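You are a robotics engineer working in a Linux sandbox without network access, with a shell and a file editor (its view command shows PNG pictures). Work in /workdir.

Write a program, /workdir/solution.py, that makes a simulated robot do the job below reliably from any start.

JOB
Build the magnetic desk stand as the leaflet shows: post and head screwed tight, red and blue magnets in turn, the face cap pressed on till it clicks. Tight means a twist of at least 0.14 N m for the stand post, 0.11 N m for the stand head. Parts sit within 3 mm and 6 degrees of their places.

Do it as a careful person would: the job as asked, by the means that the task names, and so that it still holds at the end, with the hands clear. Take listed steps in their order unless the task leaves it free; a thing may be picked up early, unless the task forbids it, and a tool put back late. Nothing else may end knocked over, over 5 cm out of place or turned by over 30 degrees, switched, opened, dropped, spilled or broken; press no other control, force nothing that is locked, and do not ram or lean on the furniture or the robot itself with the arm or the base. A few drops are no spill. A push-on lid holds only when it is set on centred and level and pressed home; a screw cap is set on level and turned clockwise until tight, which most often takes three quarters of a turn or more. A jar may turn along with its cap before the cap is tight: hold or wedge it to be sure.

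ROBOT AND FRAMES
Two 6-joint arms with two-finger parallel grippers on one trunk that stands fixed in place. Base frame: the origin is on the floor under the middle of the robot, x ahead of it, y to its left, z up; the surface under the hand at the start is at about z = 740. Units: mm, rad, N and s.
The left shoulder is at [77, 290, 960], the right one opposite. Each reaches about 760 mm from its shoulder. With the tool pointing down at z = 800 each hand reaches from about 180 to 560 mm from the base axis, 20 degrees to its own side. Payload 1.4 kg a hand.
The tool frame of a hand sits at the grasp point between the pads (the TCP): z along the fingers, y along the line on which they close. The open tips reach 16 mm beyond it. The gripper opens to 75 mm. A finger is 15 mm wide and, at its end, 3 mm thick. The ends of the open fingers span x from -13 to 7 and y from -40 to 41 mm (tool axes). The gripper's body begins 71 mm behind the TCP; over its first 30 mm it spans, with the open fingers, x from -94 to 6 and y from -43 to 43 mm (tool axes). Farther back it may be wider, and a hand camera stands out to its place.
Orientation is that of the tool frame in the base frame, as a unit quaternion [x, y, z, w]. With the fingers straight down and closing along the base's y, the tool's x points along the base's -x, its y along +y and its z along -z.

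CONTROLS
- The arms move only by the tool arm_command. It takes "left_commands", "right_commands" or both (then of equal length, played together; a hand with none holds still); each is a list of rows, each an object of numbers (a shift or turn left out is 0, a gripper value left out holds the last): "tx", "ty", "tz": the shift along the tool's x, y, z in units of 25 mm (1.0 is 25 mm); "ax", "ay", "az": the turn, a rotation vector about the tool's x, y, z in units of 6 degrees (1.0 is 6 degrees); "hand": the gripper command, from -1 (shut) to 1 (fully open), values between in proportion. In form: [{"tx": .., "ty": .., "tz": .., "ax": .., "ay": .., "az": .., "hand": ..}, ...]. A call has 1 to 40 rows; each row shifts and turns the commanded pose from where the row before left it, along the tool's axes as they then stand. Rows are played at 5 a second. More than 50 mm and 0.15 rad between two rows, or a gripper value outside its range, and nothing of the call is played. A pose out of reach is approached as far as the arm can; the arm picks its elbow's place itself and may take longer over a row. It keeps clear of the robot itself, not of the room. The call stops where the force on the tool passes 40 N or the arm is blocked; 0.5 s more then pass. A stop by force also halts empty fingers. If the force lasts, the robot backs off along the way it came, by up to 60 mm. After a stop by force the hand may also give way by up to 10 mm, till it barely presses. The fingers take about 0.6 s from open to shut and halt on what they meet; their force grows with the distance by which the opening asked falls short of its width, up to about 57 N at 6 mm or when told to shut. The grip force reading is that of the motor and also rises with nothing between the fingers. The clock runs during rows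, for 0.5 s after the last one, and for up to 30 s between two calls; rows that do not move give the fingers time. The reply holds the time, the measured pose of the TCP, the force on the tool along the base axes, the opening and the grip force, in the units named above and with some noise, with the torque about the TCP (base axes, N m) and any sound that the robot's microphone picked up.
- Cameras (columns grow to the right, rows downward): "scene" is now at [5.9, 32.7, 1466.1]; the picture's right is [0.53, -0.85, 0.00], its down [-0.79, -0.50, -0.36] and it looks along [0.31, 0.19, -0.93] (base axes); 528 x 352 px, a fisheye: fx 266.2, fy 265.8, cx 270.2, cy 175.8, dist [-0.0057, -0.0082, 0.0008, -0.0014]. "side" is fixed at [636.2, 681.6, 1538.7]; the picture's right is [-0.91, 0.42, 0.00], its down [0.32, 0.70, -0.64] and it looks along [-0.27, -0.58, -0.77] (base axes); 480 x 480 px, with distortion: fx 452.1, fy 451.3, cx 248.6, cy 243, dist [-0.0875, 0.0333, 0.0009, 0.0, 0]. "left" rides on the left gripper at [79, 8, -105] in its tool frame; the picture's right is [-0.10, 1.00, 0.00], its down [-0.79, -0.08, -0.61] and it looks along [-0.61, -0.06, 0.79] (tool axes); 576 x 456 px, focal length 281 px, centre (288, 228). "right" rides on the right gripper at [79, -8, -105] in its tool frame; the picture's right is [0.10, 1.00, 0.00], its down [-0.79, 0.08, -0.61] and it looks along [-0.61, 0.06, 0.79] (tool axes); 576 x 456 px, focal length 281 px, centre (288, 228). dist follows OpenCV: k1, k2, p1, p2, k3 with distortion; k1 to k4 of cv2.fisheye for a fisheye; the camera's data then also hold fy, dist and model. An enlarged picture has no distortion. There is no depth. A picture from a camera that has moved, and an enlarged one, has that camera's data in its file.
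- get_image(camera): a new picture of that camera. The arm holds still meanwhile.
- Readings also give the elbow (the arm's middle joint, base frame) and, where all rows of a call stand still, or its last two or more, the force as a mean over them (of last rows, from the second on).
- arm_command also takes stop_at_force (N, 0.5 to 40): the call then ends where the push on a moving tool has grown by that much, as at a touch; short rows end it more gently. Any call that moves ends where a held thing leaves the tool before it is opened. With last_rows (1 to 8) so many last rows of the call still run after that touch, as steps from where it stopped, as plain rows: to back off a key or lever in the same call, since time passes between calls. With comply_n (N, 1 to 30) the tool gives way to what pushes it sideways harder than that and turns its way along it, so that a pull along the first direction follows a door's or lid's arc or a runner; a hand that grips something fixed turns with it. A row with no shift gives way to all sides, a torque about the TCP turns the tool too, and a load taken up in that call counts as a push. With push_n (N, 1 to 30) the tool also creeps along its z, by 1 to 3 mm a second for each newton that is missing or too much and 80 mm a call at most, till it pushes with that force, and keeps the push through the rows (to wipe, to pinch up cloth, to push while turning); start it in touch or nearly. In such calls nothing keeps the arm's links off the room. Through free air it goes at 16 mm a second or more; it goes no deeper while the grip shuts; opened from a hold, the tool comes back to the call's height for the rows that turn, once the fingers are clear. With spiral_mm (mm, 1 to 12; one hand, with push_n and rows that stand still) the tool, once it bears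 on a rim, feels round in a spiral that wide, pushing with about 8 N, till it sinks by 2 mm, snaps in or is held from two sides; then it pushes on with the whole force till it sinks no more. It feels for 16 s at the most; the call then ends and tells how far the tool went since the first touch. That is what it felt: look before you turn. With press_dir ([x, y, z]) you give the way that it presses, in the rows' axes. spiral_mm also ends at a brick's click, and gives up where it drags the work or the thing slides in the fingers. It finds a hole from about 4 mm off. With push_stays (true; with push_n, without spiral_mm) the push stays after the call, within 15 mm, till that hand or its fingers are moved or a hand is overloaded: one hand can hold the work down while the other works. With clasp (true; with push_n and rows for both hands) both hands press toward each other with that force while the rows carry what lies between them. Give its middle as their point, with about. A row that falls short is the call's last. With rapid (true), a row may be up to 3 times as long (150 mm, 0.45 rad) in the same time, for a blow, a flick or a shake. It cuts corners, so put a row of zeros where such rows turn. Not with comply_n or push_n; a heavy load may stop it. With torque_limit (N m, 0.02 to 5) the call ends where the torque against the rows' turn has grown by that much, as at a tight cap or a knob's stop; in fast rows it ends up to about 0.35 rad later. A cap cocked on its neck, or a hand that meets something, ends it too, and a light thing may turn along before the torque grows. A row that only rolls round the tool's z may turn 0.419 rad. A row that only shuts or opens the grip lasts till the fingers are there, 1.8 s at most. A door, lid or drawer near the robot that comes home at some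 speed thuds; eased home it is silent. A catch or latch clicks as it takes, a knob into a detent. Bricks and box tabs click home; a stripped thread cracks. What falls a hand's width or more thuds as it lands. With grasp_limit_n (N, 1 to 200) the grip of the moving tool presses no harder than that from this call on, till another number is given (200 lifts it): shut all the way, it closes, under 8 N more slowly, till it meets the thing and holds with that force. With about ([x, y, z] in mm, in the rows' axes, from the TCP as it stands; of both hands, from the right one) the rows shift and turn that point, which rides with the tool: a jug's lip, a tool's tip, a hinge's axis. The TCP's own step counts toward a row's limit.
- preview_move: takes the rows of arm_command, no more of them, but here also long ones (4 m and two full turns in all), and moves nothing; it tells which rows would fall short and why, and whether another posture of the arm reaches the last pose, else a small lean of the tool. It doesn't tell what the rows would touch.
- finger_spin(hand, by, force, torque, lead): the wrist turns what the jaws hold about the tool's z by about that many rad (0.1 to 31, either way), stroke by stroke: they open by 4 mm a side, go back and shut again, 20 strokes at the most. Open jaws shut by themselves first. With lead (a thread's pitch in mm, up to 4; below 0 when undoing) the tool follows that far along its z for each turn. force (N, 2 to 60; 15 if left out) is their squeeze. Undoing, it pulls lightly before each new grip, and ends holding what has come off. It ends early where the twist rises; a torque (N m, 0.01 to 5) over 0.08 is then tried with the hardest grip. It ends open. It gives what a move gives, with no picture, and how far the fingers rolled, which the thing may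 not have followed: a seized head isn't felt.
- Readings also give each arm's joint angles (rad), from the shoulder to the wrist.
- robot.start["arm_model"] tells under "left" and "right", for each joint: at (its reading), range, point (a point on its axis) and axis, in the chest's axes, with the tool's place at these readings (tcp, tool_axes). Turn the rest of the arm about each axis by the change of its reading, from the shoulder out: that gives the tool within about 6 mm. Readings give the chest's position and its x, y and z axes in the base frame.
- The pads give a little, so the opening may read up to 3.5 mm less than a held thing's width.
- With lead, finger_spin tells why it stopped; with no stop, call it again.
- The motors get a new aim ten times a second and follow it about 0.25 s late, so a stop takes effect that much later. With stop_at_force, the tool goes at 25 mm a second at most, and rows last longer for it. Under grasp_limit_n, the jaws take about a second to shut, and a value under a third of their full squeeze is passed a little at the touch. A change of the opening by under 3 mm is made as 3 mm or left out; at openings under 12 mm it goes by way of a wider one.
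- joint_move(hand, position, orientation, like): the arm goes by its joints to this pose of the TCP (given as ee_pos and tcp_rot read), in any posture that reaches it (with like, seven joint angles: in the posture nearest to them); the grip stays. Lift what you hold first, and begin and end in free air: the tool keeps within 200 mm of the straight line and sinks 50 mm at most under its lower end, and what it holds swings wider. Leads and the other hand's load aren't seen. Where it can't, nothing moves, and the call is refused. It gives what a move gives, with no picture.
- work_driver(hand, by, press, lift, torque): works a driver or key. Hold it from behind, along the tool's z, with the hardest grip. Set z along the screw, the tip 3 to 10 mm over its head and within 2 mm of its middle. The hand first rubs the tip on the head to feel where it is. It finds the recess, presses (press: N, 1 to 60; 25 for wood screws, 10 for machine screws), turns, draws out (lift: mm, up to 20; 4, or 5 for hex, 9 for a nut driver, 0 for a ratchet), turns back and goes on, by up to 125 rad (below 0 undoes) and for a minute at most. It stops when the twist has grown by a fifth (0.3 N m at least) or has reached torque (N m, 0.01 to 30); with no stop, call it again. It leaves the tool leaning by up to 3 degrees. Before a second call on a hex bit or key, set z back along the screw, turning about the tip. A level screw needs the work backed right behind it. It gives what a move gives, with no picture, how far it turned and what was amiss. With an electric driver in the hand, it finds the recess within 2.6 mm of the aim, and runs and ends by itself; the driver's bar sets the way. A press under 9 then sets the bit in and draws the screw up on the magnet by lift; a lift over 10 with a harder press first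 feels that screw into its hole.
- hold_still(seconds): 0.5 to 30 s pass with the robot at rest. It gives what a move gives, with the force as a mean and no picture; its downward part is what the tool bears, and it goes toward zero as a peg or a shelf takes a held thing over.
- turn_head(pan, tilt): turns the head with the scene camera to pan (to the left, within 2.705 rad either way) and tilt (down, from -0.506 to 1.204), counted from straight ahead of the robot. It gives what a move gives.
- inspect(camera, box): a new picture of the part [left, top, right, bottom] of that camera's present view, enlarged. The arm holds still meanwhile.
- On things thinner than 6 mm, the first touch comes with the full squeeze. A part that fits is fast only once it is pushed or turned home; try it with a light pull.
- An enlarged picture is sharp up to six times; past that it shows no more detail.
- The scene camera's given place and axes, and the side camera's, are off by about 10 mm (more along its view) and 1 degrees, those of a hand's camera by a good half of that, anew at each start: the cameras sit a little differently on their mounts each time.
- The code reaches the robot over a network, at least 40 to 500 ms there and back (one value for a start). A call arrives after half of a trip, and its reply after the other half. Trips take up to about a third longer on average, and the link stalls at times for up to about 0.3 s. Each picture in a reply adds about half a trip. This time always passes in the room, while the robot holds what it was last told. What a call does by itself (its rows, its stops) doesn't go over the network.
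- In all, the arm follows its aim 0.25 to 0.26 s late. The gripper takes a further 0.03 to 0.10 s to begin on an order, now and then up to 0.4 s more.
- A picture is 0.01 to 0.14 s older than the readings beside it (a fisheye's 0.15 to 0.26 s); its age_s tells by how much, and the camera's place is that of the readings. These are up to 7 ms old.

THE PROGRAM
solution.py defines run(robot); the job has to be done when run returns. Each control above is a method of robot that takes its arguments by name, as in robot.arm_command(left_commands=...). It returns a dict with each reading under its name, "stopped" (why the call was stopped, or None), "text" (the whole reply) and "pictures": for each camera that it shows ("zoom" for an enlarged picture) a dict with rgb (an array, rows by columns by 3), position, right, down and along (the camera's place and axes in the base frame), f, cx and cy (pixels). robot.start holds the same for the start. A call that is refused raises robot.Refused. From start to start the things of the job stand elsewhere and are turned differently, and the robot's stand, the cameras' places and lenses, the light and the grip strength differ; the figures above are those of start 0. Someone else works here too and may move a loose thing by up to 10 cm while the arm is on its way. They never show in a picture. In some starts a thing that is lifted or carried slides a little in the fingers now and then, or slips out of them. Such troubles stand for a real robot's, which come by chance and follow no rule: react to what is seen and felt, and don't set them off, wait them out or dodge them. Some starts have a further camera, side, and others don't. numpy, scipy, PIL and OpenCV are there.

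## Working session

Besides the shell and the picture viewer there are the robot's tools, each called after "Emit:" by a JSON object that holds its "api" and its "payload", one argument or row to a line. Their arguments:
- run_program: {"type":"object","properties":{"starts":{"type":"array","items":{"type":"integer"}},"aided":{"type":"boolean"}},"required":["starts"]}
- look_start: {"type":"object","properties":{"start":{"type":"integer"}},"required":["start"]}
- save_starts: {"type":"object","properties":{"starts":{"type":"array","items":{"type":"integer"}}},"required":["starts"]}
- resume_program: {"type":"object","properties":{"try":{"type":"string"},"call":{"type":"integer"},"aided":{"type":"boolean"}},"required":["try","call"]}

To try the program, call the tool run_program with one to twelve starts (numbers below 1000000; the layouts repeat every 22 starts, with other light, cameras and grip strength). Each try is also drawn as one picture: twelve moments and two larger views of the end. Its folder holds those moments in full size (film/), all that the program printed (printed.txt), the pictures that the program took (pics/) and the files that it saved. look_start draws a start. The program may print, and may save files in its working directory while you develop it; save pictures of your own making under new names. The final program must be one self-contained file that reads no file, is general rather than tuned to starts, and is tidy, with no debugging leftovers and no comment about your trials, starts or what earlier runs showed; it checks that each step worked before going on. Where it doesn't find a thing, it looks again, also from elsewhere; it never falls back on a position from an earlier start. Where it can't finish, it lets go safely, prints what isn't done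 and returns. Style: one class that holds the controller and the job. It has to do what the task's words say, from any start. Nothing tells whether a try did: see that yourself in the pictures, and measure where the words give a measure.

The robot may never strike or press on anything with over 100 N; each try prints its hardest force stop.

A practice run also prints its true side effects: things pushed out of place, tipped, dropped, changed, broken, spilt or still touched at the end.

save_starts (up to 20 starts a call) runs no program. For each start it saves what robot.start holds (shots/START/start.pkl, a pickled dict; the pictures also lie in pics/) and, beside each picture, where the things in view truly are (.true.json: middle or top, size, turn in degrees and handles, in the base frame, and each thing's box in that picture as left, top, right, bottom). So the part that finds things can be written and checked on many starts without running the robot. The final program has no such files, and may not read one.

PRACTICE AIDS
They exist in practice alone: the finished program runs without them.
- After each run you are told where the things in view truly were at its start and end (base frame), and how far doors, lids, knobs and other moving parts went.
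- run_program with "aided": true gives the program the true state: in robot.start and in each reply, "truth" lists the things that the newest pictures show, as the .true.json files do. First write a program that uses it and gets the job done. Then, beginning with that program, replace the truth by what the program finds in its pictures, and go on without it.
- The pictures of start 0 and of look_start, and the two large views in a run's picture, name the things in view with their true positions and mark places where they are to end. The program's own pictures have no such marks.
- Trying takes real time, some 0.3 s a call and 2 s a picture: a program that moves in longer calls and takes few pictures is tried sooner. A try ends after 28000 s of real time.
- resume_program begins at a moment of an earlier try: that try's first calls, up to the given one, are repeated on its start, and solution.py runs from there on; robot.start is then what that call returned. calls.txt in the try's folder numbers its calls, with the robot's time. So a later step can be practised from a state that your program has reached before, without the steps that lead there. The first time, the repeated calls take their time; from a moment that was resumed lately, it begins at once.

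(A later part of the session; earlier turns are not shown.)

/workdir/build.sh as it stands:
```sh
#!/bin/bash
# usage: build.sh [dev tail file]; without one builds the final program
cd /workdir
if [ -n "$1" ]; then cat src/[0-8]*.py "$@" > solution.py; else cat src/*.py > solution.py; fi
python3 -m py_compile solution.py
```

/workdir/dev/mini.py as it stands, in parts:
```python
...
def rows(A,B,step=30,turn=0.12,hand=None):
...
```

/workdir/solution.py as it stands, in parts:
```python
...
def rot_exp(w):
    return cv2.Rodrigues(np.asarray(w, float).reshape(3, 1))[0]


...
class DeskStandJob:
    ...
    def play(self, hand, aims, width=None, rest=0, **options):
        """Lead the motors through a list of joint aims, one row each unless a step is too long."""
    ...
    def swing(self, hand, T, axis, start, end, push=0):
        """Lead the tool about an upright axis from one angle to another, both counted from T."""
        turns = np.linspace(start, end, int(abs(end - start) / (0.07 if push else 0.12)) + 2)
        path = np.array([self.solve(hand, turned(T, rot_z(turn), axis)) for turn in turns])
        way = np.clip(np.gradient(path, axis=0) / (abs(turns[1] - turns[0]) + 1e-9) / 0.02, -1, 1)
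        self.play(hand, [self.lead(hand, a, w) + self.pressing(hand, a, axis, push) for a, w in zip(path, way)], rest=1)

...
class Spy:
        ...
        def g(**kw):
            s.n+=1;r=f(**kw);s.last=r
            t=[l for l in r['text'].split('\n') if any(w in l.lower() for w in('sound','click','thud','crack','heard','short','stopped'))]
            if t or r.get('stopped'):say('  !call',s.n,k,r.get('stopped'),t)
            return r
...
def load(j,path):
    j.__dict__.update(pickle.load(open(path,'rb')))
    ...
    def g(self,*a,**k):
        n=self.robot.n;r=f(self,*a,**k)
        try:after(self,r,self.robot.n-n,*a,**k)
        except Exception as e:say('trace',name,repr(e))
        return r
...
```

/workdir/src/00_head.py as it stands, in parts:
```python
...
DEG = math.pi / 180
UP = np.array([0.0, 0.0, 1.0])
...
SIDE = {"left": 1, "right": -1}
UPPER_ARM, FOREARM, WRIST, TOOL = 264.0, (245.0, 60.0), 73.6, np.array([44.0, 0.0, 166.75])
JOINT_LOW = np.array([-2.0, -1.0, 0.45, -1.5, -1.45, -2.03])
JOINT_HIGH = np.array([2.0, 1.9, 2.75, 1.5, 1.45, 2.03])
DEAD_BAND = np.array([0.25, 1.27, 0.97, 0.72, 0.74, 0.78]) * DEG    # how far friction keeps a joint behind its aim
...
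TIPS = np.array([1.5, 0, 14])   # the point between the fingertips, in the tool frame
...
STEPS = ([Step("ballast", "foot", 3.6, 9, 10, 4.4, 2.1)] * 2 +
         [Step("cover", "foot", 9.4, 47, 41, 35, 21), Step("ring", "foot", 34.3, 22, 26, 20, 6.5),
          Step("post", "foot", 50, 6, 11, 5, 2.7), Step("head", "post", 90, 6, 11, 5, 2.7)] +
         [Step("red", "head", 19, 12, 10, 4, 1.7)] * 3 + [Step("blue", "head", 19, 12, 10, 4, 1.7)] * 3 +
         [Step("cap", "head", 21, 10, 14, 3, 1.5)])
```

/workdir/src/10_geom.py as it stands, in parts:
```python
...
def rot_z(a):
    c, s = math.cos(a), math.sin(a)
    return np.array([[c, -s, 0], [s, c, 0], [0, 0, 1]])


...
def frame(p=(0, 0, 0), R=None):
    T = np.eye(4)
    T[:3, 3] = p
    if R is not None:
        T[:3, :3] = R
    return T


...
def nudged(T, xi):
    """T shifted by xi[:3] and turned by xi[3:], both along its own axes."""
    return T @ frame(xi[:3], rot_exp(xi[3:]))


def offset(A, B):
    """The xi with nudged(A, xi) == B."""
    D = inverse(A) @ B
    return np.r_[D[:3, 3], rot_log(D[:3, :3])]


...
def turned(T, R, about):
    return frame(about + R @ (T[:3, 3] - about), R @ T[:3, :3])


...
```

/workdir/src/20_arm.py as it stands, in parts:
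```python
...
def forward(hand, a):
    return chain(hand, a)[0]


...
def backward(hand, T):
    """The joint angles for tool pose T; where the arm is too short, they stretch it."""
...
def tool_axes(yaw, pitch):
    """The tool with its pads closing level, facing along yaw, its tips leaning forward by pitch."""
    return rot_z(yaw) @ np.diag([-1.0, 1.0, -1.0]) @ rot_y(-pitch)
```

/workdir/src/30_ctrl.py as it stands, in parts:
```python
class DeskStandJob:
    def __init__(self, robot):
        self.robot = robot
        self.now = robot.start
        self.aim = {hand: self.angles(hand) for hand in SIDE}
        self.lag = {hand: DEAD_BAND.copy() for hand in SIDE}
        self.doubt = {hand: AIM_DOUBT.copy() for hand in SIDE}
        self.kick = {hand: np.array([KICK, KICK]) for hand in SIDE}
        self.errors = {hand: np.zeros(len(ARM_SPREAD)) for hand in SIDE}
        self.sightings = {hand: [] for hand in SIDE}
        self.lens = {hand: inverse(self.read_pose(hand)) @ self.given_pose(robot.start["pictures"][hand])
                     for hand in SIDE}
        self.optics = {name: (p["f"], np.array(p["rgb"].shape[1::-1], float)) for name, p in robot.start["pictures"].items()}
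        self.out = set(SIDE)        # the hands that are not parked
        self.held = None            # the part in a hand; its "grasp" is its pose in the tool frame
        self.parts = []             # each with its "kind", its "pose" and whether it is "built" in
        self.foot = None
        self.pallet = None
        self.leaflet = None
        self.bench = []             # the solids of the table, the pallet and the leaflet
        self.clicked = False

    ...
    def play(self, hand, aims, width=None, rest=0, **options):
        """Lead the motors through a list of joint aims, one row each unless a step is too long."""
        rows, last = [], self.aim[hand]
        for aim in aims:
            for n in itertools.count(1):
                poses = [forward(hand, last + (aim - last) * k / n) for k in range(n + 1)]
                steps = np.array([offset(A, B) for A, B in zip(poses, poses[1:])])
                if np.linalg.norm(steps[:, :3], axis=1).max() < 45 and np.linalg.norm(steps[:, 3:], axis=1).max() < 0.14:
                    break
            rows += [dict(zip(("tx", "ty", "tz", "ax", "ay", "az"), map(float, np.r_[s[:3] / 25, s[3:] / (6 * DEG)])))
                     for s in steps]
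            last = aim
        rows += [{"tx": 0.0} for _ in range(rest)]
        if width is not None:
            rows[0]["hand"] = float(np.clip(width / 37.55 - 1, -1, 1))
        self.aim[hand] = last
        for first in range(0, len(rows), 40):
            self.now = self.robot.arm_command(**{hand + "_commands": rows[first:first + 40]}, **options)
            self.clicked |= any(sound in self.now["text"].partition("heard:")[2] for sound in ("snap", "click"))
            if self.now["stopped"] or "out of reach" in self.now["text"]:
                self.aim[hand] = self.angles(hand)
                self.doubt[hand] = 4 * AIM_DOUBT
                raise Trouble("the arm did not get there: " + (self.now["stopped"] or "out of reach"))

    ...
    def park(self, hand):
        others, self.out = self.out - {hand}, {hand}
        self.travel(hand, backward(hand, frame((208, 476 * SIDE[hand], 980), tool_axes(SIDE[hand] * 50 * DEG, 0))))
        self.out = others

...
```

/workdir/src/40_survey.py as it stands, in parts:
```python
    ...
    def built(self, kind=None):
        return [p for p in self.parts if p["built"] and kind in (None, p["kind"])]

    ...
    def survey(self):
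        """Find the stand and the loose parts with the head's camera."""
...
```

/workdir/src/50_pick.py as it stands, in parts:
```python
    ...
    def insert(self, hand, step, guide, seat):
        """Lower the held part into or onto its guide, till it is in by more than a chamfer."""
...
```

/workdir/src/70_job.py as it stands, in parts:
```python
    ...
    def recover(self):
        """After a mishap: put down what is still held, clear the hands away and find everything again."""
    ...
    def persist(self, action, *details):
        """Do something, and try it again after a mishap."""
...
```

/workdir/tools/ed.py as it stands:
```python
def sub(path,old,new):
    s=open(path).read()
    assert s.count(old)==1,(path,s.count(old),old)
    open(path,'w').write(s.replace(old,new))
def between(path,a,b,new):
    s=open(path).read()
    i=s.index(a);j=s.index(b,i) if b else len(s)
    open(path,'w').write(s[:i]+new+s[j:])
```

```bash
cd /workdir && cat src/60_screw.py src/70_job.py dev/base.py dev/t8.py dev/t10.py; cat tools/lg.sh
```

```text
    # ------------------------------------------------------------ screwing and pressing

    def twist(self, hand, axis):
        """The torque (N m) against a clockwise turn about an upright axis."""
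        lever = (self.tool(hand)[:3, 3] - axis) / 1000
        return self.now[hand + "_moment"][2] + np.cross(lever, self.now[hand + "_wrist_force"])[2]

    def swing(self, hand, T, axis, start, end, push=0):
        """Lead the tool about an upright axis from one angle to another, both counted from T."""
        turns = np.linspace(start, end, int(abs(end - start) / (0.07 if push else 0.12)) + 2)
        path = np.array([self.solve(hand, turned(T, rot_z(turn), axis)) for turn in turns])
        way = np.clip(np.gradient(path, axis=0) / (abs(turns[1] - turns[0]) + 1e-9) / 0.02, -1, 1)
        self.play(hand, [self.lead(hand, a, w) + self.pressing(hand, a, axis, push) for a, w in zip(path, way)], rest=1)

    def plan_strokes(self, hand, part, height):
        """How good a hand is for working on top of the stand, its pitch, and the yaws between which it can turn."""
        kind, place = part["kind"], frame(part["pose"][:3, 3])
        solids = self.obstacles(self.built())
        middle = heading(place[:3, 3] - arm_base(hand))
        ways = []
        for degrees in range(10, 56, 5):
            def easy(yaw):
                T = place @ grip_pose(kind, yaw, degrees * DEG, height)
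                a = self.solve(hand, T)
                return (self.within_reach(hand, a, 0.2) and a[2] > 0.9 and
                        clearance(moved_balls(T, arm_balls(hand, a, 75)), solids) > 15)

            first, last = (len(list(itertools.takewhile(easy, middle + side * np.arange(0, 51, 5) * DEG))) - 1
                           for side in (1, -1))
            worth = first + last - degrees / 2 + (hand in self.out) - 100 * (first + last < 8)
            ways.append((worth, hand, degrees * DEG, middle + 5 * DEG * first, middle - 5 * DEG * last))
        return max(ways)

    def see_screw(self, hand, part, guide):
        """Measure where a part that is being screwed stands; returns that, and how high it is on its guide."""
        points = np.r_[part_points(part["kind"], part["pose"]), part_points(guide["kind"], guide["pose"])]
        view = self.look(hand, points[np.abs(points[:, 2] - part["pose"][2, 3]) < 60], 8)
        below = self.see_stand(view, guide, 10, part)
        expected = below @ inverse(guide["pose"]) @ part["pose"]
        poses = [expected @ frame(R=rot_z(a * DEG)) for a in range(0, 60 if part["kind"] == "head" else 1, 10)]
        seen, _, share = max((fit_shape(self.screened(view, part), SHAPES[part["kind"]], T,
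                                        (T, spread(0.7, 0.7, 1.5, 0.5, 0.5, 10)), (9, 6, 4, 3, 2)) for T in poses),
                             key=lambda fit: fit[2])
        if share < 0.35:
            raise Trouble("the %s is not seen on the %s" % (part["kind"], guide["kind"]))
        height = offset(below, seen)[2]
        part["pose"] = frame(guide["pose"][:3, 3] + height * UP, rot_z(heading(seen[:3, 0])))
        return seen, height - SCREWS[part["kind"]].home

    def stroke(self, hand, part, T, axis, span, step, push, enough):
        """Turn the gripped part clockwise in steps, by span or till the last two twists read are enough.

        The hand presses down so that the loose foot does not turn along. Returns the turn and the twists."""
        twists, turn = [], 0.0
        while turn < span - 1e-6 and not (len(twists) > 1 and np.mean(twists[-2:]) > enough):
            start, turn = turn, min(turn + step, span)
            self.swing(hand, T, axis, -start, -turn, push)
            twists.append(self.twist(hand, axis))
            if twists[-1] > enough + 0.1:
                twists.append(twists[-1])
        part["pose"] = part["pose"] @ frame(R=rot_z(-turn))
        self.play(hand, [self.slack(hand)], rest=1)
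        return turn, twists

    def tighten(self, step):
        """Run a part down its thread in long strokes, then pull it tight in short ones that cannot tip the stand."""
        kind, (part,), (guide,), screw = step.kind, self.built(step.kind), self.built(step.guide), SCREWS[step.kind]
        worth, hand, pitch, first, last = max(self.plan_strokes(hand, part, screw.height) for hand in SIDE)
        if worth < -50:
            raise Trouble("no hand can turn the %s" % kind)

        def grip(pose, yaw):
            return frame(pose[:3, 3]) @ grip_pose(kind, yaw, pitch, screw.height)

        width, middle = min(GRIPS[kind].width + 24, 75), (first + last) / 2
        over = part_balls(kind)[:, 2].max() - screw.height + 15
        self.travel(hand, self.above(hand, grip(part["pose"], middle), TIPS, over), width)
        seen, left = self.see_screw(hand, part, guide)
        self.glide(hand, grip(seen, middle), TIPS)
        yaw, idle, snug, margin = middle, [0.06] * 3, False, 0.09
        for _ in range(int(6 * 2 * math.pi / (first - last)) + 10):
            start = middle + 15 * DEG if snug else first
            self.swing(hand, grip(seen, start), seen[:3, 3], yaw - start, 0)
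            seen, left = self.see_screw(hand, part, guide)
            self.trim(hand, grip(seen, start), TIPS, 1.2, 3)
            self.set_jaws(hand, 0)
            if not -4.5 < self.opening(hand) - GRIPS[kind].width < 1.5:
                raise Trouble("the fingers did not close on the %s" % kind)
            friction = np.median(idle)      # the twist read while the thread runs free is the arm's own
            if snug:
                way = 36 * DEG, 3 * DEG, 22, friction + screw.twist + margin
            else:
                way = first - last, first - last if left > 1.0 else 12 * DEG, 11, friction + 0.06
            turn, twists = self.stroke(hand, part, grip(seen, start), seen[:3, 3], *way)
            yaw = start - turn
            self.set_jaws(hand, width)
            reached = np.mean(twists[-2:])
            if snug and reached > way[-1]:
                break
            if snug and reached > friction + screw.twist:
                margin = max(margin - 0.02, 0.035)
            idle += [] if snug else twists
            snug = left < -0.1 or left < 2 and reached > friction + 0.05
        else:
            raise Trouble("the %s does not come tight" % kind)
        _, left = self.see_screw(hand, part, guide)
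        self.glide(hand, shifted(self.tool(hand), over * UP), TIPS)
        if left > 2:
            raise Trouble("the %s has jammed on its thread" % kind)
        part["pose"][2, 3] = guide["pose"][2, 3] + screw.home

    def press(self, step):
        """Press the cap home with the shut fingertips, harder and harder till it clicks."""
        (part,), (guide,) = self.built(step.kind), self.built(step.guide)
        _, hand, pitch, first, last = max(self.plan_strokes(hand, part, CAP_TOP) for hand in SIDE)
        grip = grip_pose(step.kind, (first + last) / 2, pitch, CAP_TOP)
        self.travel(hand, self.above(hand, frame(part["pose"][:3, 3]) @ grip, TIPS, 25), 0)
        view = self.look(hand, part_points(step.kind, part["pose"]), 25)
        T = frame(self.see_stand(view, guide, 7)[:3, 3] + step.height * UP) @ grip
        self.glide(hand, shifted(T, 8 * UP), TIPS)
        self.trim(hand, T, TIPS, 0.8)
        self.sink(hand, self.height_over(hand, T, TIPS) + 2)
        a = self.angles(hand)
        for push in (7, 12, 17, 22, 26, 30):
            if not self.clicked:
                self.play(hand, [self.lead(hand, a, SHOULDER) + self.pressing(hand, a, apply(T, TIPS), push)], rest=3)
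        self.play(hand, [self.slack(hand)], rest=1)
        self.glide(hand, shifted(T, 30 * UP), TIPS)
        if not self.clicked:
            part["built"] = False
            raise Trouble("the cap does not click")

    # ------------------------------------------------------------ the job

    def recover(self):
        """After a mishap: put down what is still held, clear the hands away and find everything again."""
        for hand in sorted(self.out):
            if self.held and self.opening(hand) > GRIPS[self.held["kind"]].width - 5:
                self.put_aside(hand)
            elif self.held:
                self.parts = [p for p in self.parts if p is not self.held]
                self.held = None
            else:
                self.play(hand, [self.slack(hand)], rest=1)
                self.set_jaws(hand, min(self.opening(hand) + 12, 75))
            self.glide(hand, shifted(self.tool(hand), 40 * UP), TIPS)
        self.survey()

    def put_aside(self, hand):
        part, kind = self.held, self.held["kind"]
        self.glide(hand, shifted(self.tool(hand), 45 * UP), TIPS)
        solids = self.obstacles()
        spots = self.free_spots(hand, part_balls(kind)[:, :2].max() + 8)[::7][:6]
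        poses = [frame(spot, rot_z(yaw * DEG)) for spot in spots for yaw in range(0, 360, 15)]
        self.set_down(hand, min(poses, key=lambda T: self.awkwardness(hand, T @ inverse(part["grasp"]), GRIPS[kind].width + 12, solids)))

    def persist(self, action, *details):
        """Do something, and try it again after a mishap."""
        for attempt in range(6):
            try:
                if attempt:
                    self.recover()
                return action(*details)
            except (Trouble, self.robot.Refused) as trouble:
                last = trouble
        raise Trouble(str(last))

    def build(self, number):
        """Do one step of the leaflet, or what is left of it."""
        step = STEPS[number]
        if len(self.built(step.kind)) < STEPS[:number + 1].count(step):
            self.place(step)
        if step.kind in SCREWS:
            self.tighten(step)
        if step.kind == "cap":
            self.press(step)

import pickle,time,os,sys
np.set_printoptions(precision=2,suppress=True,linewidth=200)
KIND={'stand foot':'foot','ballast weight':'ballast','foot cover':'cover','trim ring':'ring','stand post':'post','stand head':'head','red magnet':'red','blue magnet':'blue','face cap':'cap'}
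LOG=open('log.txt','w')
def say(*a):
    LOG.write(' '.join(('%.2f'%x if isinstance(x,float) else str(x)) for x in a)+'\n');LOG.flush()
VIEWS=[];_fit=fit_shape;_make=make_view
os.makedirs('v',exist_ok=True)
def retire(v):
    if 'rgb' not in v:return
    im=v['rgb'].copy()
    for i,((n,T,s,px,_),col) in enumerate(zip(v['fits'].values(),[(255,0,255),(255,255,0),(0,255,255),(255,128,0)]*20)):
        for p in px: cv2.circle(im,tuple(np.round(p*16).astype(int)),10,col,-1,cv2.LINE_AA,4)
        cv2.putText(im,'%s %.2f'%(n,s),(5,30+16*i),0,.5,col)
    cv2.imwrite('v/%03d.jpg'%v['n'],im[...,::-1])
    pickle.dump({**{k:x for k,x in v.items() if k not in('lab','edges','maps','rgb')},'png':cv2.imencode('.png',v['rgb'])[1]},open('v/%03d.pkl'%v['n'],'wb'))
    for k in('lab','edges','maps','rgb','screens'):v.pop(k,None)
def make_view(p,pose):
    v=_make(p,pose);v['n']=len(VIEWS);v['fits']={};VIEWS.append(v)
    for o in VIEWS[:-3]:retire(o)
    return v
def name_of(shape):
    return next((k for k,s in SHAPES.items() if s is shape),'stand' if 'pieces' in shape else 'other')
def fit_shape(view,shape,T,prior,*a,**k):
    r=_fit(view,shape,T,prior,*a,**k);n=name_of(shape)
    if 'fits' in view:
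        key=(n,tuple(np.round(prior[0][:2,3]/25)) if n in('red','ballast') else 0)
        if r[2]>view['fits'].get(key,(0,0,-1))[2]:view['fits'][key]=(n,r[0],r[2],seen_edges(view,shape,r[0],7)[1],list(view['screens']))
    return r
WR=[]
def dump(j):
    pickle.dump(WR,open('wr.pkl','wb'))
    for v in VIEWS:retire(v)
class Spy:
    def __init__(s,r):s.r=r;s.start=r.start;s.Refused=r.Refused;s.n=0
    def __getattr__(s,k):
        f=getattr(s.r,k)
        def g(**kw):
            s.n+=1;r=f(**kw);s.last=r
            t=[l for l in r['text'].split('\n') if any(w in l.lower() for w in('sound','click','thud','crack','heard','short','stopped'))]
            if t or r.get('stopped'):say('  !call',s.n,k,r.get('stopped'),t)
            return r
        return g
STATE=('aim','lag','errors','sightings','lens','out','held','parts','foot','pallet','bench')
def save(j,tag):
    pickle.dump({'call':j.robot.n,**{k:v for k,v in j.__dict__.items() if k not in('robot','now')}},open('state_%s.pkl'%tag,'wb'));say('STATE',tag,'call',j.robot.n)
def load(j,path):
    j.__dict__.update(pickle.load(open(path,'rb')))
def begin(robot,run=None,tag=None):
    global AIDED
    AIDED='truth' in robot.start;robot=Spy(robot)
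    if run is None:return DeskStandJob(robot)
    import glob
    j=DeskStandJob.__new__(DeskStandJob);j.robot=robot;load(j,glob.glob('/workdir/runs/%s*/state_%s.pkl'%(run,tag))[0]);robot.n=j.__dict__.pop('call',29)
    j.now=robot.hold_still(seconds=0.5)
    if not hasattr(j,'optics'):j.optics={h:(281.,np.array([576.,456.])) for h in SIDE}
    return j
def true_of(j,kind):
    return [(t['centre'],t['yaw'],t['tilt']) for t in j.robot.last.get('truth',[]) if KIND.get(t['name'])==kind]
def from_truth(j,s):
    sys.path.insert(0,'/workdir/tools');from truth import truth
    for t in truth(s%22):
        c=np.array(t['centre'])
        if t['name']=='desk stand pallet':j.pallet=frame((c[0],c[1],MAT))
        if t['name'] in KIND:
            k=KIND[t['name']];yaw=t['yaw']*DEG+(math.pi/2 if k in('ballast','foot') else 0)
            j.parts.append(dict(kind=k,pose=frame((c[0],c[1],t['foot_top_z'][0]),rot_z(yaw)),built=k=='foot'))
    j.foot=next(p for p in j.parts if p['kind']=='foot')
    box=lambda lo,hi:hull(apply(j.pallet,corners(lo,hi)))
    j.bench=[box((-210,-900,-300),(700,900,-12)),box((-150,-350,-12),(150,350,0)),hull(apply(j.pallet,[(x,y,z) for y in(-300,370) for x,z in((175,-12),(320,230),(450,230),(450,-12))]))]
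def trace(cls,name,after):
    f=getattr(cls,name)
    def g(self,*a,**k):
        n=self.robot.n;r=f(self,*a,**k)
        try:after(self,r,self.robot.n-n,*a,**k)
        except Exception as e:say('trace',name,repr(e))
        return r
    setattr(cls,name,g)
def off(A,B):
    e=offset(A,B);return np.r_[e[:3],e[3:]/DEG]
def woff(A,B):
    return np.r_[B[:3,3]-A[:3,3],rot_log(B[:3,:3]@A[:3,:3].T)/DEG]
def fits():
    v=VIEWS[-1];return 'v%d '%v['n']+' '.join('%s %.2f'%(f[0],f[2]) for f in v['fits'].values())
J=DeskStandJob
trace(J,'trim',lambda j,r,n,h,T,pt,*a,**k:say('   trim',n,r,apply(j.tool(h),pt)-apply(T,pt)) if VERB>1 or not r else 0)
trace(J,'see_part',lambda j,r,n,h,p,d,o=():say(' see',fits(),p['pose'][:3,3],'tilt',tilt_of(p['pose'])/DEG) if VERB else 0)
trace(J,'watch',lambda j,r,n,h,g,s,d:say(' watch',fits(),'guide',woff(g['pose']@s,r)[:3],'held',woff(r,j.tool(h)@j.held['grasp']),'grasp',j.held['grasp'][:3,3]) if VERB else 0)
trace(J,'pick',lambda j,r,n,w:say('PICK',w.part['kind'],w.hand,'cost',float(w.cost),'pitch',round(w.pitch/DEG),'lean',round(w.lean/DEG),'at',w.pose[:3,3].round(),'calls',n,'open',j.opening(w.hand),'grasp',w.part['grasp'][:3,3],'#',j.robot.n))
trace(J,'calibrate',lambda j,r,n,h:n and say('CAL',h,len(j.sightings[h]),'res',np.abs([off(k,j.tool(h,a)@rel) for a,rel,k,W in j.sightings[h]]).max(0),'off',j.errors[h][5:11]/DEG,'lens',j.lens[h][:3,3]))
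VERB=2
trace(J,'steer',lambda j,r,n,h,goal,free=ALL_JOINTS,*a,**k:say('   steer miss',(j.angles(h)-goal)*free/DEG,'at',goal,'#',j.robot.n) if not k.get('touching') and np.abs((j.angles(h)-goal)*free).max()>1.8*DEG else 0)
VERB=1
trace(J,'play',lambda j,r,n,h,*a,**k:WR.append((h,j.aim[h].copy(),j.angles(h),j.now[h+'_wrist_force'],j.now[h+'_moment'],j.held and j.held['kind'])))
trace(J,'sits',lambda j,r,n,h,p,g,s,w=2:say('SITS',r,p['kind'],fits(),off(g['pose']@s,p['pose']),'foot',j.foot['pose'][:2,3],heading(j.foot['pose'][:3,0])/DEG,true_of(j,'foot')))
def _st(j,r,n,h,p,T,ax,span,step,push,enough):
    aim,a,f=WR[-2][1:4];e=woff(turned(T,rot_z(-r[0]),ax),j.tool(h,a));j.robot.get_image(camera=h) if AIDED else 0
    say(' stroke %d'%(r[0]/DEG),'p%d'%push,' '.join('%d'%(100*t) for t in r[1]),'/%d'%(100*enough),'F',f,'e',e.round(1),'left %.1f'%(p['pose'][2,3]-j.built({'post':'foot','head':'post'}[p['kind']])[0]['pose'][2,3]-SCREWS[p['kind']].home),true_of(j,p['kind']),true_of(j,'foot'),'#',j.robot.n)
trace(J,'stroke',_st)
trace(J,'wiggle',lambda j,r,n,h,p,d:say('  wiggle',n,j.held['kind'],'sank %.1f of %.1f'%(forward(h,WR[-n-1][2])[2,3]-forward(h,WR[-1][2])[2,3],d),j.now[h+'_wrist_force']))
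trace(J,'press',lambda j,r,n,s:say('PRESSED',n,[w[3] for w in WR[-5:-2]],fits()))
trace(J,'see_screw',lambda j,r,n,h,p,g:say(' screw',fits(),'left',r[1]) if VERB>1 else 0)
trace(J,'plan_strokes',lambda j,r,n,h,p,z:say('strokes',r[0],r[1],np.array(r[2:])/DEG))
_lg=J.let_go
def let_go(j,h,*a):
    p=j.held;say(' release',p['kind'],'z %.1f'%((j.tool(h)@p['grasp'])[2,3]-MAT),j.now[h+'_wrist_force']);_lg(j,h,*a)
J.let_go=let_go
AIDED=False
trace(J,'take_stock',lambda j,r,n,v:say('STOCK v%d'%v['n'],' '.join('%s%s%s'%(p['kind'],tuple(int(x) for x in p['pose'][:2,3]),'t%d'%(tilt_of(p['pose'])/DEG) if tilt_of(p['pose'])>.1 else '') for p in j.loose()).replace(', ',','),'#',j.robot.n))
trace(J,'set_down',lambda j,r,n,h,p:say('SETDOWN',h,p[:3,3],'#',j.robot.n))
class Trouble(RuntimeError):
    def __init__(s,m):super().__init__(m);say('TROUBLE',m,fits() if VIEWS else '')
START=int(os.getcwd().split('start')[-1])
START=int(os.getcwd().split('start')[-1])
def run(robot):
    j=begin(robot)
    try:
        j.persist(j.survey)
        j.persist(j.calibrate,'right');j.persist(j.calibrate,'left');save(j,'cal')
        for i in range(len(STEPS)):
            j.persist(j.build,i)
        say('DONE',j.robot.n)
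    finally:dump(j);say('lag',j.lag['left']/DEG,j.lag['right']/DEG,'kick',j.kick['left'].ravel()/DEG)
START=int(os.getcwd().split('start')[-1])
def run(robot):
    j=begin(robot);h='left';j.note_lag=lambda *a:0
    T=frame((430,120,930),tool_axes(-25*DEG,15*DEG));a=backward(h,T)
    j.park('right')
    def err(tag):
        e=[]
        for s in(1,-1,1,-1):
            j.play(h,[a+s*5*DEG],rest=2);j.play(h,[a+s*2.5*DEG,a],rest=4);e.append(j.angles(h)-a)
        say(tag,np.mean(e,0)/DEG)
    err('start')
    if START==1:
        for v in(0.004,0.0004,0.00004):
            n={0.004:2,0.0004:15,0.00004:0}[v]
            for k in range(n):j.robot.arm_command(left_commands=[{'az':v}]*40)
            err('tiny az %g total %.2f'%(v,n*40*v*6))
        for k in range(15):j.robot.arm_command(left_commands=[{'az':.3004},{'az':-.2996}]*20)
        err('pairs 1.44')
    else:
        for r in range(4):
            for k in range(5):
                j.swing(h,T,T[:3,3],0 if k==0 else -50*DEG,50*DEG)
                if START==3:j.set_jaws(h,0)
                j.swing(h,T,T[:3,3],50*DEG,-50*DEG,1e-6)
                if START==3:j.set_jaws(h,44)
            err('swings')
#!/bin/bash
# usage: lg.sh run_start [grep pattern]
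cut -c1-${W:-200} /workdir/runs/$1/log.txt | sed 's/\.0\([],]\)/\1/g; s/  */ /g' | grep -E "${2:-.}"
```

```bash
cd /workdir && cat > /tmp/e.py <<'EOF'
import sys; sys.path.insert(0,'tools')
from ed import *
sub('src/30_ctrl.py','''            rows += [dict(zip(("tx", "ty", "tz", "ax", "ay", "az"), map(float, np.r_[s[:3] / 25, s[3:] / (6 * DEG)])))
                     for s in steps]
''','''            for A, B in zip(poses, poses[1:]):
                row = (offset(A @ self.rounding[hand], B) / ROW_UNITS).round(3)
                self.rounding[hand] = nudged(np.eye(4), offset(B, nudged(A @ self.rounding[hand], row * ROW_UNITS)))
                rows.append(dict(zip(("tx", "ty", "tz", "ax", "ay", "az"), map(float, row))))
''')
sub('src/30_ctrl.py','''        self.lag = {hand: DEAD_BAND.copy() for hand in SIDE}
''','''        self.rounding = {hand: np.eye(4) for hand in SIDE}      # what rounding the rows has added to the aim
        self.lag = {hand: DEAD_BAND.copy() for hand in SIDE}
''')
sub('src/00_head.py','''JOINT_LOW =''','''ROW_UNITS = np.array([25.0] * 3 + [6 * DEG] * 3)
JOINT_LOW =''')
EOF
python3 /tmp/e.py
cat > src/90_run.py <<'EOF'


def run(robot):
    DeskStandJob(robot).run()
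EOF
cat >> src/70_job.py <<'EOF'

    def withdraw(self):
        for hand in sorted(self.out):
            self.park(hand)

    def run(self):
        done = 0
        try:
            self.persist(self.survey)
            for hand in ("right", "left"):
                self.persist(self.calibrate, hand)
            while done < len(STEPS):
                self.persist(self.build, done)
                done += 1
            print("The desk stand is built.")
        except Trouble as trouble:
            print("Stopped because %s. Not done: %s." % (trouble, ", ".join(step.kind for step in STEPS[done:])))
        for action in (self.release, self.withdraw)[done == len(STEPS):]:
            try:
                action()
            except (Trouble, self.robot.Refused) as trouble:
                print("The hands are not clear: %s." % trouble)
EOF
cat > /tmp/e.py <<'EOF'
import sys; sys.path.insert(0,'tools')
from ed import *
sub('src/70_job.py','''    def recover(self):
        """After a mishap: put down what is still held, clear the hands away and find everything again."""
''','''    def release(self):
        """After a mishap: put down what is still held and lift the hands clear."""
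''')
sub('src/70_job.py','''40 * UP), TIPS)
        self.survey()
''','''40 * UP), TIPS)
''')
sub('src/70_job.py','''                    self.recover()
''','''                    self.release()
                    self.survey()
''')
sub('src/40_survey.py','''        for hand in sorted(self.out):
            self.park(hand)
''','''        self.withdraw()
''')
EOF
python3 /tmp/e.py; ./build.sh dev/base.py dev/t10.py; cat runs/031_start2/log.txt runs/031_start3/log.txt
```

```text
start [ 0.12  0.44 -0.2   0.14 -0.04 -0.1 ]
swings [0.05 0.   0.03 0.05 0.11 0.03]
swings [ 0.16  0.04 -0.54  0.46  0.1   0.16]
swings [ 0.29  0.01 -0.92  0.58 -0.05  0.34]
swings [ 0.44 -0.17 -1.15  0.82 -0.02  0.52]
start [ 0.02  0.26  0.13 -0.05 -0.09  0.02]
swings [-0.02  0.15 -0.21  0.24  0.02  0.07]
swings [ 0.05 -0.04 -0.57  0.62  0.15  0.05]
swings [ 0.2  -0.07 -0.9   0.83  0.18  0.31]
swings [ 0.26 -0.28 -1.02  0.79  0.25  0.38]
```

Emit:
{"api": "run_program", "payload": {
  "starts": [2,3],
  "aided": true
}}

```text
start 2: the program ran to its end; ended at 290 s after 82 calls; force stops 0; side effects: none; picture: runs/032_start2/film.png
truly, at the start (base frame, mm): ballast weight middle [295.0, 235.0, 759.0], turned -87.0 degrees; ballast weight middle [360.0, 235.0, 759.0], turned -94.0 degrees; foot cover middle [409.0, 428.0, 764.0], turned -118.0 degrees; trim ring middle [315.0, 365.0, 757.0], turned -90.0 degrees; red magnet middle [442.0, 176.0, 758.0], turned 128.0 degrees; blue magnet middle [247.0, 145.0, 758.0], turned -106.0 degrees; red magnet middle [299.0, -120.0, 758.0], turned -17.0 degrees; blue magnet middle [261.0, 15.0, 758.0], turned -84.0 degrees; red magnet middle [350.0, -166.0, 758.0], turned -90.0 degrees; blue magnet middle [290.0,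 -166.0, 758.0], turned -90.0 degrees; stand post middle [465.0, 235.0, 800.0], turned -90.0 degrees; stand head middle [221.0, 80.0, 755.0], turned 62.0 degrees; face cap middle [465.0, -165.0, 760.0], turned -90.0 degrees; stand foot middle [430.0, 100.0, 780.0], turned -90.0 degrees; desk stand pallet middle [390.0, 100.0, 751.0], turned -90.0 degrees; desk stand leaflet middle [708.0, 95.0, 873.0], turned -84.0 degrees
truly, at the end (base frame, mm): ballast weight middle [295.0, 235.0, 759.0], turned -87.0 degrees; ballast weight middle [360.0, 235.0, 759.0], turned -94.0 degrees; foot cover middle [409.0, 428.0, 764.0], turned -118.0 degrees; trim ring middle [315.0, 365.0, 757.0], turned -90.0 degrees; red magnet middle [442.0, 176.0, 758.0], turned 128.0 degrees; blue magnet middle [247.0, 145.0, 758.0], turned -106.0 degrees; red magnet middle [299.0, -120.0, 758.0], turned -17.0 degrees; blue magnet middle [261.0, 15.0, 758.0], turned -84.0 degrees; blue magnet middle [290.0, -166.0, 758.0], turned -90.0 degrees; stand post middle [465.0, 235.0, 800.0], turned -90.0 degrees; stand head middle [221.0, 80.0, 755.0], turned 62.0 degrees; face cap middle [465.0, -165.0, 760.0], turned -90.0 degrees; stand foot middle [430.0, 100.0, 780.0], turned -90.0 degrees; desk stand pallet middle [390.0, 100.0, 751.0], turned -90.0 degrees; desk stand leaflet middle [708.0, 95.0, 873.0], turned -84.0 degrees

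start 3: the program ran to its end; ended at 343 s after 122 calls; force stops 0; side effects: none; picture: runs/032_start3/film.png
truly, at the start (base frame, mm): ballast weight middle [345.0, 135.0, 759.0], turned -87.0 degrees; ballast weight middle [410.0, 135.0, 759.0], turned -94.0 degrees; foot cover middle [478.0, 293.0, 764.0], turned 71.0 degrees; trim ring middle [365.0, 265.0, 757.0], turned -90.0 degrees; red magnet middle [585.0, 34.0, 758.0], turned 152.0 degrees; blue magnet middle [335.0, 34.0, 758.0], turned 154.0 degrees; red magnet middle [508.0, -72.0, 758.0], turned -45.0 degrees; blue magnet middle [431.0, -132.0, 758.0], turned 158.0 degrees; red magnet middle [400.0, -266.0, 758.0], turned -90.0 degrees; blue magnet middle [340.0, -266.0, 758.0], turned -90.0 degrees; stand post middle [515.0, 135.0, 800.0], turned -90.0 degrees; stand head middle [486.0, -217.0, 763.0], turned 93.0 degrees; face cap middle [547.0, -291.0, 760.0], turned -90.0 degrees; desk stand pallet middle [440.0, 0.0, 751.0], turned -90.0 degrees; stand foot middle [480.0, 0.0, 780.0], turned -90.0 degrees
truly, at the end (base frame, mm): ballast weight middle [345.0, 135.0, 759.0], turned -87.0 degrees; ballast weight middle [410.0, 135.0, 759.0], turned -94.0 degrees; foot cover middle [478.0, 293.0, 764.0], turned 71.0 degrees; trim ring middle [365.0, 265.0, 757.0], turned -90.0 degrees; red magnet middle [585.0, 34.0, 758.0], turned 152.0 degrees; blue magnet middle [335.0, 34.0, 758.0], turned 154.0 degrees; red magnet middle [508.0, -72.0, 758.0], turned -45.0 degrees; blue magnet middle [431.0, -132.0, 758.0], turned 158.0 degrees; red magnet middle [400.0, -266.0, 758.0], turned -90.0 degrees; blue magnet middle [340.0, -266.0, 758.0], turned -90.0 degrees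; stand post middle [515.0, 135.0, 800.0], turned -90.0 degrees; stand head middle [486.0, -217.0, 763.0], turned 93.0 degrees; face cap middle [547.0, -291.0, 760.0], turned -90.0 degrees; stand foot middle [480.0, 0.0, 780.0], turned -90.0 degrees; desk stand pallet middle [440.0, 0.0, 751.0], turned -90.0 degrees; desk stand leaflet middle [718.0, -1.0, 873.0], turned -87.0 degrees
```

```bash
cd /workdir && cat runs/032_start2/log.txt runs/032_start3/log.txt; echo; cat runs/031_start1/log.txt; head -c 1500 runs/032_start2/calls.txt; ls runs/032_start2
```

```text
start [ 0.05  0.47 -0.17  0.29 -0.05  0.12]
swings [ 0.04  1.14 -1.68  0.96 -0.02  0.14]
swings [ 0.26  1.85 -3.32  2.09 -0.21  0.3 ]
swings [ 0.43  2.92 -5.43  3.14 -0.35  0.55]
swings [ 0.53  3.67 -7.32  4.27 -0.19  0.67]
start [-0.04  0.27  0.2   0.01  0.04  0.  ]
swings [ 0.09  1.19 -1.95  1.23 -0.07  0.01]
swings [ 0.27  1.91 -3.82  2.37 -0.12  0.23]
swings [ 0.42  2.88 -5.88  3.5  -0.16  0.37]
swings [ 0.57  3.75 -7.79  4.56 -0.19  0.43]

start [ 0.07  0.27 -0.13  0.09 -0.09  0.04]
tiny az 0.004 total 1.92 [-0.09  0.46 -0.1   0.05 -0.03  1.46]
tiny az 0.0004 total 1.44 [-0.07  0.31  0.04  0.01 -0.    1.54]
tiny az 4e-05 total 0.00 [-0.06  0.46 -0.26  0.1  -0.06  1.51]
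pairs 1.44 [ 0.07  0.59 -0.57  0.44 -0.08  1.62]
1 1.7 s arm_command
2 7.1 s arm_command
3 9.0 s arm_command
4 11.3 s arm_command
5 13.0 s arm_command
6 15.3 s arm_command
7 17.0 s arm_command
8 19.3 s arm_command
9 21.0 s arm_command
10 23.3 s arm_command
11 26.0 s arm_command
12 32.1 s arm_command
13 36.2 s arm_command
14 42.3 s arm_command
15 46.4 s arm_command
16 52.5 s arm_command
17 56.6 s arm_command
18 62.7 s arm_command
19 66.8 s arm_command
20 72.9 s arm_command
21 75.5 s arm_command
22 77.8 s arm_command
23 79.5 s arm_command
24 81.8 s arm_command
25 83.5 s arm_command
26 85.8 s arm_command
27 87.5 s arm_command
28 89.8 s arm_command
29 92.5 s arm_command
30 98.7 s arm_command
31 102.8 s arm_command
32 108.9 s arm_command
33 113.0 s arm_command
34 119.2 s arm_command
35 123.2 s arm_command
36 129.4 s arm_command
37 133.5 s arm_command
38 139.6 s arm_command
39 142.1 s arm_command
40 144.4 s arm_command
41 146.1 s arm_command
42 148.4 s arm_command
43 150.1 s arm_command
44 152.4 s arm_command
45 154.1 s arm_command
46 156.3 s arm_command
47 159.1 s arm_command
48 165.2 s arm_command
49 169.3 s arm_command
50 175.4 s arm_command
51 179.5 s arm_command
52 185.6 s arm_command
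53 189.7 s arm_command
54 195.8 s arm_command
55 199.9 s arm_command
56 206.0 s arm_command
57 208.5 s arm_command
58 210.8 s arm_command
59 212.5 s arm_command
60 214.8 s arm_command
61 216.5 s arm_command
62 218.8 s arm_command
63 220.5 s arm_command
64 222.8 s arm_command
65 225.5 s arm_command
66 231.8 s arm_command
67 236.0 s arm_command
6calls.txt
film
film.png
log.txt
pics
printed.txt
solution.py
v
```

```bash
cd /workdir && cat > /tmp/d.py <<'EOF'
import sys; sys.path.insert(0,'tools')
src=''.join(open('src/'+f).read() for f in ['00_head.py','10_geom.py','15_parts.py','20_arm.py'])
exec(src)
np.set_printoptions(precision=2,suppress=True)
h='left';T=frame((430,120,930),tool_axes(-25*DEG,15*DEG));a=backward(h,T);print(a)
for d in ([.32,-.6,-.95,.68,0,.6],[.24,-.54,-1.15,.84,.34,.36],[.48,3.2,-7.15,4,-.14,.55],[.6,3.5,-8,4.55,-.23,.43],[.13,.13,-.31,.34,0,.1]):
    B=forward(h,a+np.array(d)*DEG);e=offset(T,B);print('tool',e[:3],e[3:]/DEG,'world',B[:3,3]-T[:3,3],T[:3,:3]@e[3:]/DEG)
for t in(-50,0,50):print(backward(h,turned(T,rot_z(t*DEG),T[:3,3])))
EOF
python3 /tmp/d.py; grep -n "call" runs/032_start2/log.txt | head; grep -n "rounding" solution.py
```

```text
[-0.45  0.47  1.42  0.98  0.   -0.02]
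tool [-3.86  2.74 -7.64] [-0.08 -0.87  0.29] world [2.74 1.75 8.38] [-0.23 -0.85 -0.26]
tool [-4.18  2.97 -8.06] [-0.39 -0.85  0.12] world [3.02 1.86 8.87] [ 0.01 -0.95 -0.02]
tool [-15.82   3.35  -6.38] [0.02 0.05 0.09] world [13.77 -2.72 10.26] [ 0.03  0.04 -0.09]
tool [-17.44   3.88  -7.73] [ 0.07  0.05 -0.15] world [15.1  -2.76 11.98] [-0.08  0.09  0.13]
tool [-0.05  1.01 -0.46] [-0.04  0.16 -0.02] world [0.37 0.95 0.46] [0.09 0.13 0.03]
[-0.45  0.5   1.38  1.09 -0.2   0.84]
[-0.45  0.47  1.42  0.98  0.   -0.02]
[-0.45  0.5   1.37  1.1   0.2  -0.87]
745:        self.rounding = {hand: np.eye(4) for hand in SIDE}      # what rounding the rows has added to the aim
837:                row = (offset(A @ self.rounding[hand], B) / ROW_UNITS).round(3)
838:                self.rounding[hand] = nudged(np.eye(4), offset(B, nudged(A @ self.rounding[hand], row * ROW_UNITS)))
```

```bash
cd /workdir && cat > /tmp/d.py <<'EOF'
import sys,pickle; sys.path.insert(0,'tools')
def rows_of(path):
    src=open(path).read().split('import pickle,time')[0];G={};exec(src,G)
    class R:
        start=pickle.load(open('shots/2/start.pkl','rb'));calls=[]
        def arm_command(s,**k):s.calls.append(k['left_commands']);return {**s.start,'text':'','stopped':None}
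    r=R();r.calls=[];j=G['DeskStandJob'](r);h='left';globals().update({k:v for k,v in G.items() if not k.startswith('__')})
    T=frame((430,120,930),tool_axes(-25*DEG,15*DEG));a=backward(h,T)
    def err():
        for s in(1,-1,1,-1):j.play(h,[a+s*5*DEG],rest=2);j.play(h,[a+s*2.5*DEG,a],rest=4)
    err();r.calls=[];P=forward(h,a)@(j.rounding[h] if hasattr(j,'rounding') else np.eye(4))
    for _ in range(4):
        for k in range(5):
            j.swing(h,T,T[:3,3],0 if k==0 else -50*DEG,50*DEG);j.swing(h,T,T[:3,3],50*DEG,-50*DEG,1e-6)
        err()
    return P,[np.array([[x.get(k,0) for k in("tx","ty","tz","ax","ay","az")] for x in c]) for c in r.calls]
D=[rows_of('runs/%s_start2/solution.py'%n) for n in('031','032')]
np.set_printoptions(precision=3,suppress=True,linewidth=160)
U=np.array([25.0]*3+[6*DEG]*3)
def sim(name,f,g=lambda T:T):
    out=[]
    for P,calls in D:
        T=P
        for c in calls:
            for r in c:T=f(T,r)
            T=g(T)
        e=offset(P,T);out.append(np.r_[e[:3],e[3:]/DEG].round(2))
    print(name,*out)
if __name__=='__main__':
  print('obs [-4 2.8 -7.8 -.2 -.86 .2] [-16.5 3.6 -7 0 0 0]')
  sim('exact',lambda T,r:nudged(T,r*U))
  sim('r3',lambda T,r:nudged(T,r.round(3)*U))
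  sim('r3 after',lambda T,r:T@frame(R=rot_exp((r.round(3)*U)[3:]))@frame((r.round(3)*U)[:3]))
  for d in(0,1,2):
    sim('r3 abs%d'%d,lambda T,r:(lambda X:frame(X[:3,3].round(d),X[:3,:3]))(nudged(T,r.round(3)*U)))
    sim('r3 call%d'%d,lambda T,r:nudged(T,r.round(3)*U),lambda X:frame(X[:3,3].round(d),X[:3,:3]))
  print(D[1][1][2]);print(D[1][1][3])
EOF
python3 /tmp/d.py
```

```text
obs [-4 2.8 -7.8 -.2 -.86 .2] [-16.5 3.6 -7 0 0 0]
exact [-0.  0.  0.  0.  0.  0.] [-0.   -0.01  0.01 -0.   -0.   -0.  ]
r3 [ 0.91 -1.73  0.52  0.08 -0.2   0.02] [-0.   -0.01  0.01 -0.   -0.   -0.  ]
r3 after [ 140.21   25.89 -196.42    0.08   -0.2     0.02] [ 139.1    27.6  -197.31   -0.     -0.     -0.  ]
r3 abs0 [ -0.5    2.78 -15.4    0.08  -0.2    0.02] [ -4.71   1.94 -38.07  -0.    -0.    -0.  ]
r3 call0 [-0.99  4.89  0.27  0.08 -0.2   0.02] [ 2.5   3.21 -0.66 -0.   -0.   -0.  ]
r3 abs1 [ 5.02 -7.15 -2.07  0.08 -0.2   0.02] [ 2.68 -6.58 -1.54 -0.   -0.   -0.  ]
r3 call1 [ 1.49 -2.42  0.12  0.08 -0.2   0.02] [-0.05 -0.09  0.02 -0.   -0.   -0.  ]
r3 abs2 [ 0.69 -1.42  1.37  0.08 -0.2   0.02] [-0.15  0.04  0.06 -0.   -0.   -0.  ]
r3 call2 [ 0.8  -1.69  0.49  0.08 -0.2   0.02] [-0.02  0.05  0.   -0.   -0.   -0.  ]
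[[ 0.063  0.013 -0.395 -0.419 -0.045 -0.187]
 [-0.003 -0.001  0.001 -0.287 -0.004 -1.076]
 [-0.003 -0.001  0.    -0.288 -0.004 -1.076]
 [-0.003 -0.     0.001 -0.288 -0.005 -1.075]
 [-0.002 -0.001  0.001 -0.287 -0.004 -1.074]
 [-0.003 -0.     0.    -0.288 -0.004 -1.075]
 [ 0.048 -0.005  0.141 -0.27   0.085 -1.077]
 [-0.069  0.01   0.04  -0.286  0.014 -1.074]
 [ 0.081 -0.002  0.011 -0.292  0.165 -1.07 ]
 [-0.067 -0.007  0.076 -0.289  0.004 -1.073]
 [ 0.033  0.001  0.101 -0.304  0.058 -1.067]
 [-0.003  0.     0.001 -0.287 -0.004 -1.072]
 [-0.002  0.001  0.001 -0.288 -0.005 -1.072]
 [-0.002  0.001  0.001 -0.287 -0.004 -1.072]
 [-0.003  0.002  0.001 -0.287 -0.004 -1.071]
 [-0.002  0.001  0.001 -0.288 -0.004 -1.07 ]
 [ 0.     0.     0.     0.     0.     0.   ]]
[[ 0.064 -0.008 -0.395  0.42  -0.031  0.185]
 [-0.002  0.     0.     0.173 -0.003  0.646]
 [-0.001  0.001  0.001  0.172 -0.002  0.645]
 [-0.002  0.     0.     0.173 -0.003  0.645]
 [-0.002  0.001  0.001  0.173 -0.002  0.645]
 [-0.001  0.    -0.     0.172 -0.003  0.645]
 [-0.002  0.001  0.     0.173 -0.002  0.645]
 [-0.002  0.     0.001  0.172 -0.003  0.645]
 [-0.001  0.     0.     0.173 -0.002  0.645]
 [ 0.003  0.001  0.014  0.17   0.006  0.645]
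 [ 0.029  0.003  0.086  0.161  0.052  0.647]
 [-0.02  -0.005  0.057  0.17   0.016  0.644]
 [-0.043 -0.005  0.024  0.172  0.008  0.645]
 [ 0.059  0.002  0.005  0.172  0.108  0.643]
 [ 0.017 -0.     0.012  0.177  0.067  0.642]
 [-0.067  0.007  0.03   0.171 -0.017  0.644]
 [ 0.029 -0.001  0.087  0.183  0.052  0.64 ]
 [ 0.017 -0.     0.055  0.182  0.031  0.641]
 [-0.001 -0.001  0.     0.173 -0.002  0.643]
 [-0.002 -0.     0.001  0.172 -0.002  0.643]
 [-0.001 -0.001  0.     0.173 -0.003  0.643]
 [-0.001 -0.     0.001  0.172 -0.002  0.643]
 [-0.002 -0.001  0.     0.173 -0.003  0.643]
 [-0.001 -0.001  0.001  0.172 -0.002  0.643]
 [-0.002 -0.     0.001  0.172 -0.003  0.642]
 [-0.001 -0.001  0.     0.173 -0.003  0.643]
 [ 0.     0.     0.     0.     0.     0.   ]]
```

```bash
cd /workdir && cat > /tmp/d2.py <<'EOF'
__name__='x';exec(open('/tmp/d.py').read())
print('obs [-4 2.8 -7.8 -.2 -.86 .2] [-16.5 3.6 -7 0 0 0]')
def rq(X,dp,dq):
    R=X[:3,:3] if dq is None else Rotation.from_quat(Rotation.from_matrix(X[:3,:3]).as_quat().round(dq)).as_matrix()
    return frame(X[:3,3] if dp is None else X[:3,3].round(dp),R)
for dp in(None,0,1):
  for dq in(None,3,4):
    sim('abs %s %s'%(dp,dq),lambda T,r:rq(nudged(T,r*U),dp,dq))
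for dp in(0,1,2):
  for dq in(3,4):
    sim('rel %s %s'%(dp,dq),lambda T,r:nudged(T,np.r_[(r*U)[:3].round(dp),(r*U)[3:].round(dq)]))
    sim('wrel %s %s'%(dp,dq),lambda T,r:frame(T[:3,3]+(T[:3,:3]@(r*U)[:3]).round(dp),rot_exp((T[:3,:3]@(r*U)[3:]).round(dq))@T[:3,:3]))
EOF
python3 /tmp/d2.py; grep -rl "preview_move" runs/*/solution.py | head
```

```text
obs [-4 2.8 -7.8 -.2 -.86 .2] [-16.5 3.6 -7 0 0 0]
abs None None [-0.  0.  0.  0.  0.  0.] [-0.   -0.01  0.01 -0.   -0.   -0.  ]
abs None 3 [ 0.01 -0.16 -0.13 -0.46 -0.59  3.1 ] [-0.14 -0.27  0.09 -0.42 -0.95  3.09]
abs None 4 [-0.04  0.03  0.03 -0.2   0.17 -0.24] [-0.08 -0.01  0.07  0.02  0.01 -0.52]
abs 0 None [ -2.11   1.93 -28.42   0.     0.     0.  ] [ -4.71   1.94 -38.07  -0.    -0.    -0.  ]
abs 0 3 [-12.9   -1.93 -27.6   -0.46  -0.59   3.1 ] [ -8.9   -3.14 -31.77  -0.42  -0.95   3.09]
abs 0 4 [ -5.82  -1.69 -35.71  -0.2    0.17  -0.24] [ -0.16   2.85 -22.73   0.02   0.01  -0.52]
abs 1 None [ 3.45 -4.9  -2.17  0.    0.    0.  ] [ 2.68 -6.58 -1.54 -0.   -0.   -0.  ]
abs 1 3 [ 4.32 -3.35 -3.43 -0.46 -0.59  3.1 ] [ 1.9  -6.68 -2.57 -0.42 -0.95  3.09]
abs 1 4 [ 2.62 -6.4  -2.98 -0.2   0.17 -0.24] [ 2.33 -7.17 -1.34  0.02  0.01 -0.52]
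rel 0 3 [-25.02 -13.75 -10.86   0.8    6.99  -0.02] [ -6.29 -16.03 -15.42   0.84   5.47   1.51]
wrel 0 3 [-25.14   6.76 -37.78   1.92  -0.28   9.12] [-26.16   6.28 -36.47   1.29  -0.     9.05]
rel 0 4 [-24.7  -13.61 -12.49   0.38  -0.14  -0.12] [ -6.43 -15.81 -15.47  -0.51   0.15  -1.39]
wrel 0 4 [ -2.63   1.93 -30.35   0.02   0.03  -0.1 ] [ -4.7    1.94 -38.08  -0.07  -0.11  -0.08]
rel 1 3 [-4.14  3.15 -7.13  0.8   6.99 -0.02] [ 6.56 -1.27 -3.76  0.84  5.47  1.51]
wrel 1 3 [ 4.33 -2.77 -3.13  1.92 -0.28  9.12] [ 1.55 -3.62 -1.35  1.29 -0.    9.05]
rel 1 4 [-4.01  3.29 -7.32  0.38 -0.14 -0.12] [ 6.34 -1.21 -3.37 -0.51  0.15 -1.39]
wrel 1 4 [ 4.17 -5.68 -3.19  0.02  0.03 -0.1 ] [ 2.34 -6.46 -0.94 -0.07 -0.11 -0.08]
rel 2 3 [-0.24 -0.7   0.07  0.8   6.99 -0.02] [-0.29  0.04 -1.72  0.84  5.47  1.51]
wrel 2 3 [ 0.1   0.62  0.59  1.92 -0.28  9.12] [-0.58  0.95 -0.06  1.29 -0.    9.05]
rel 2 4 [-0.58 -0.51  0.14  0.38 -0.14 -0.12] [-0.56  0.3  -1.67 -0.51  0.15 -1.39]
wrel 2 4 [ 0.24  0.17  0.34  0.02  0.03 -0.1 ] [-0.22 -0.14 -0.05 -0.07 -0.11 -0.08]
runs/005_start0/solution.py
runs/027_start0/solution.py
runs/027_start1/solution.py
runs/027_start2/solution.py
runs/028_start0/solution.py
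runs/028_start1/solution.py
runs/028_start2/solution.py
```

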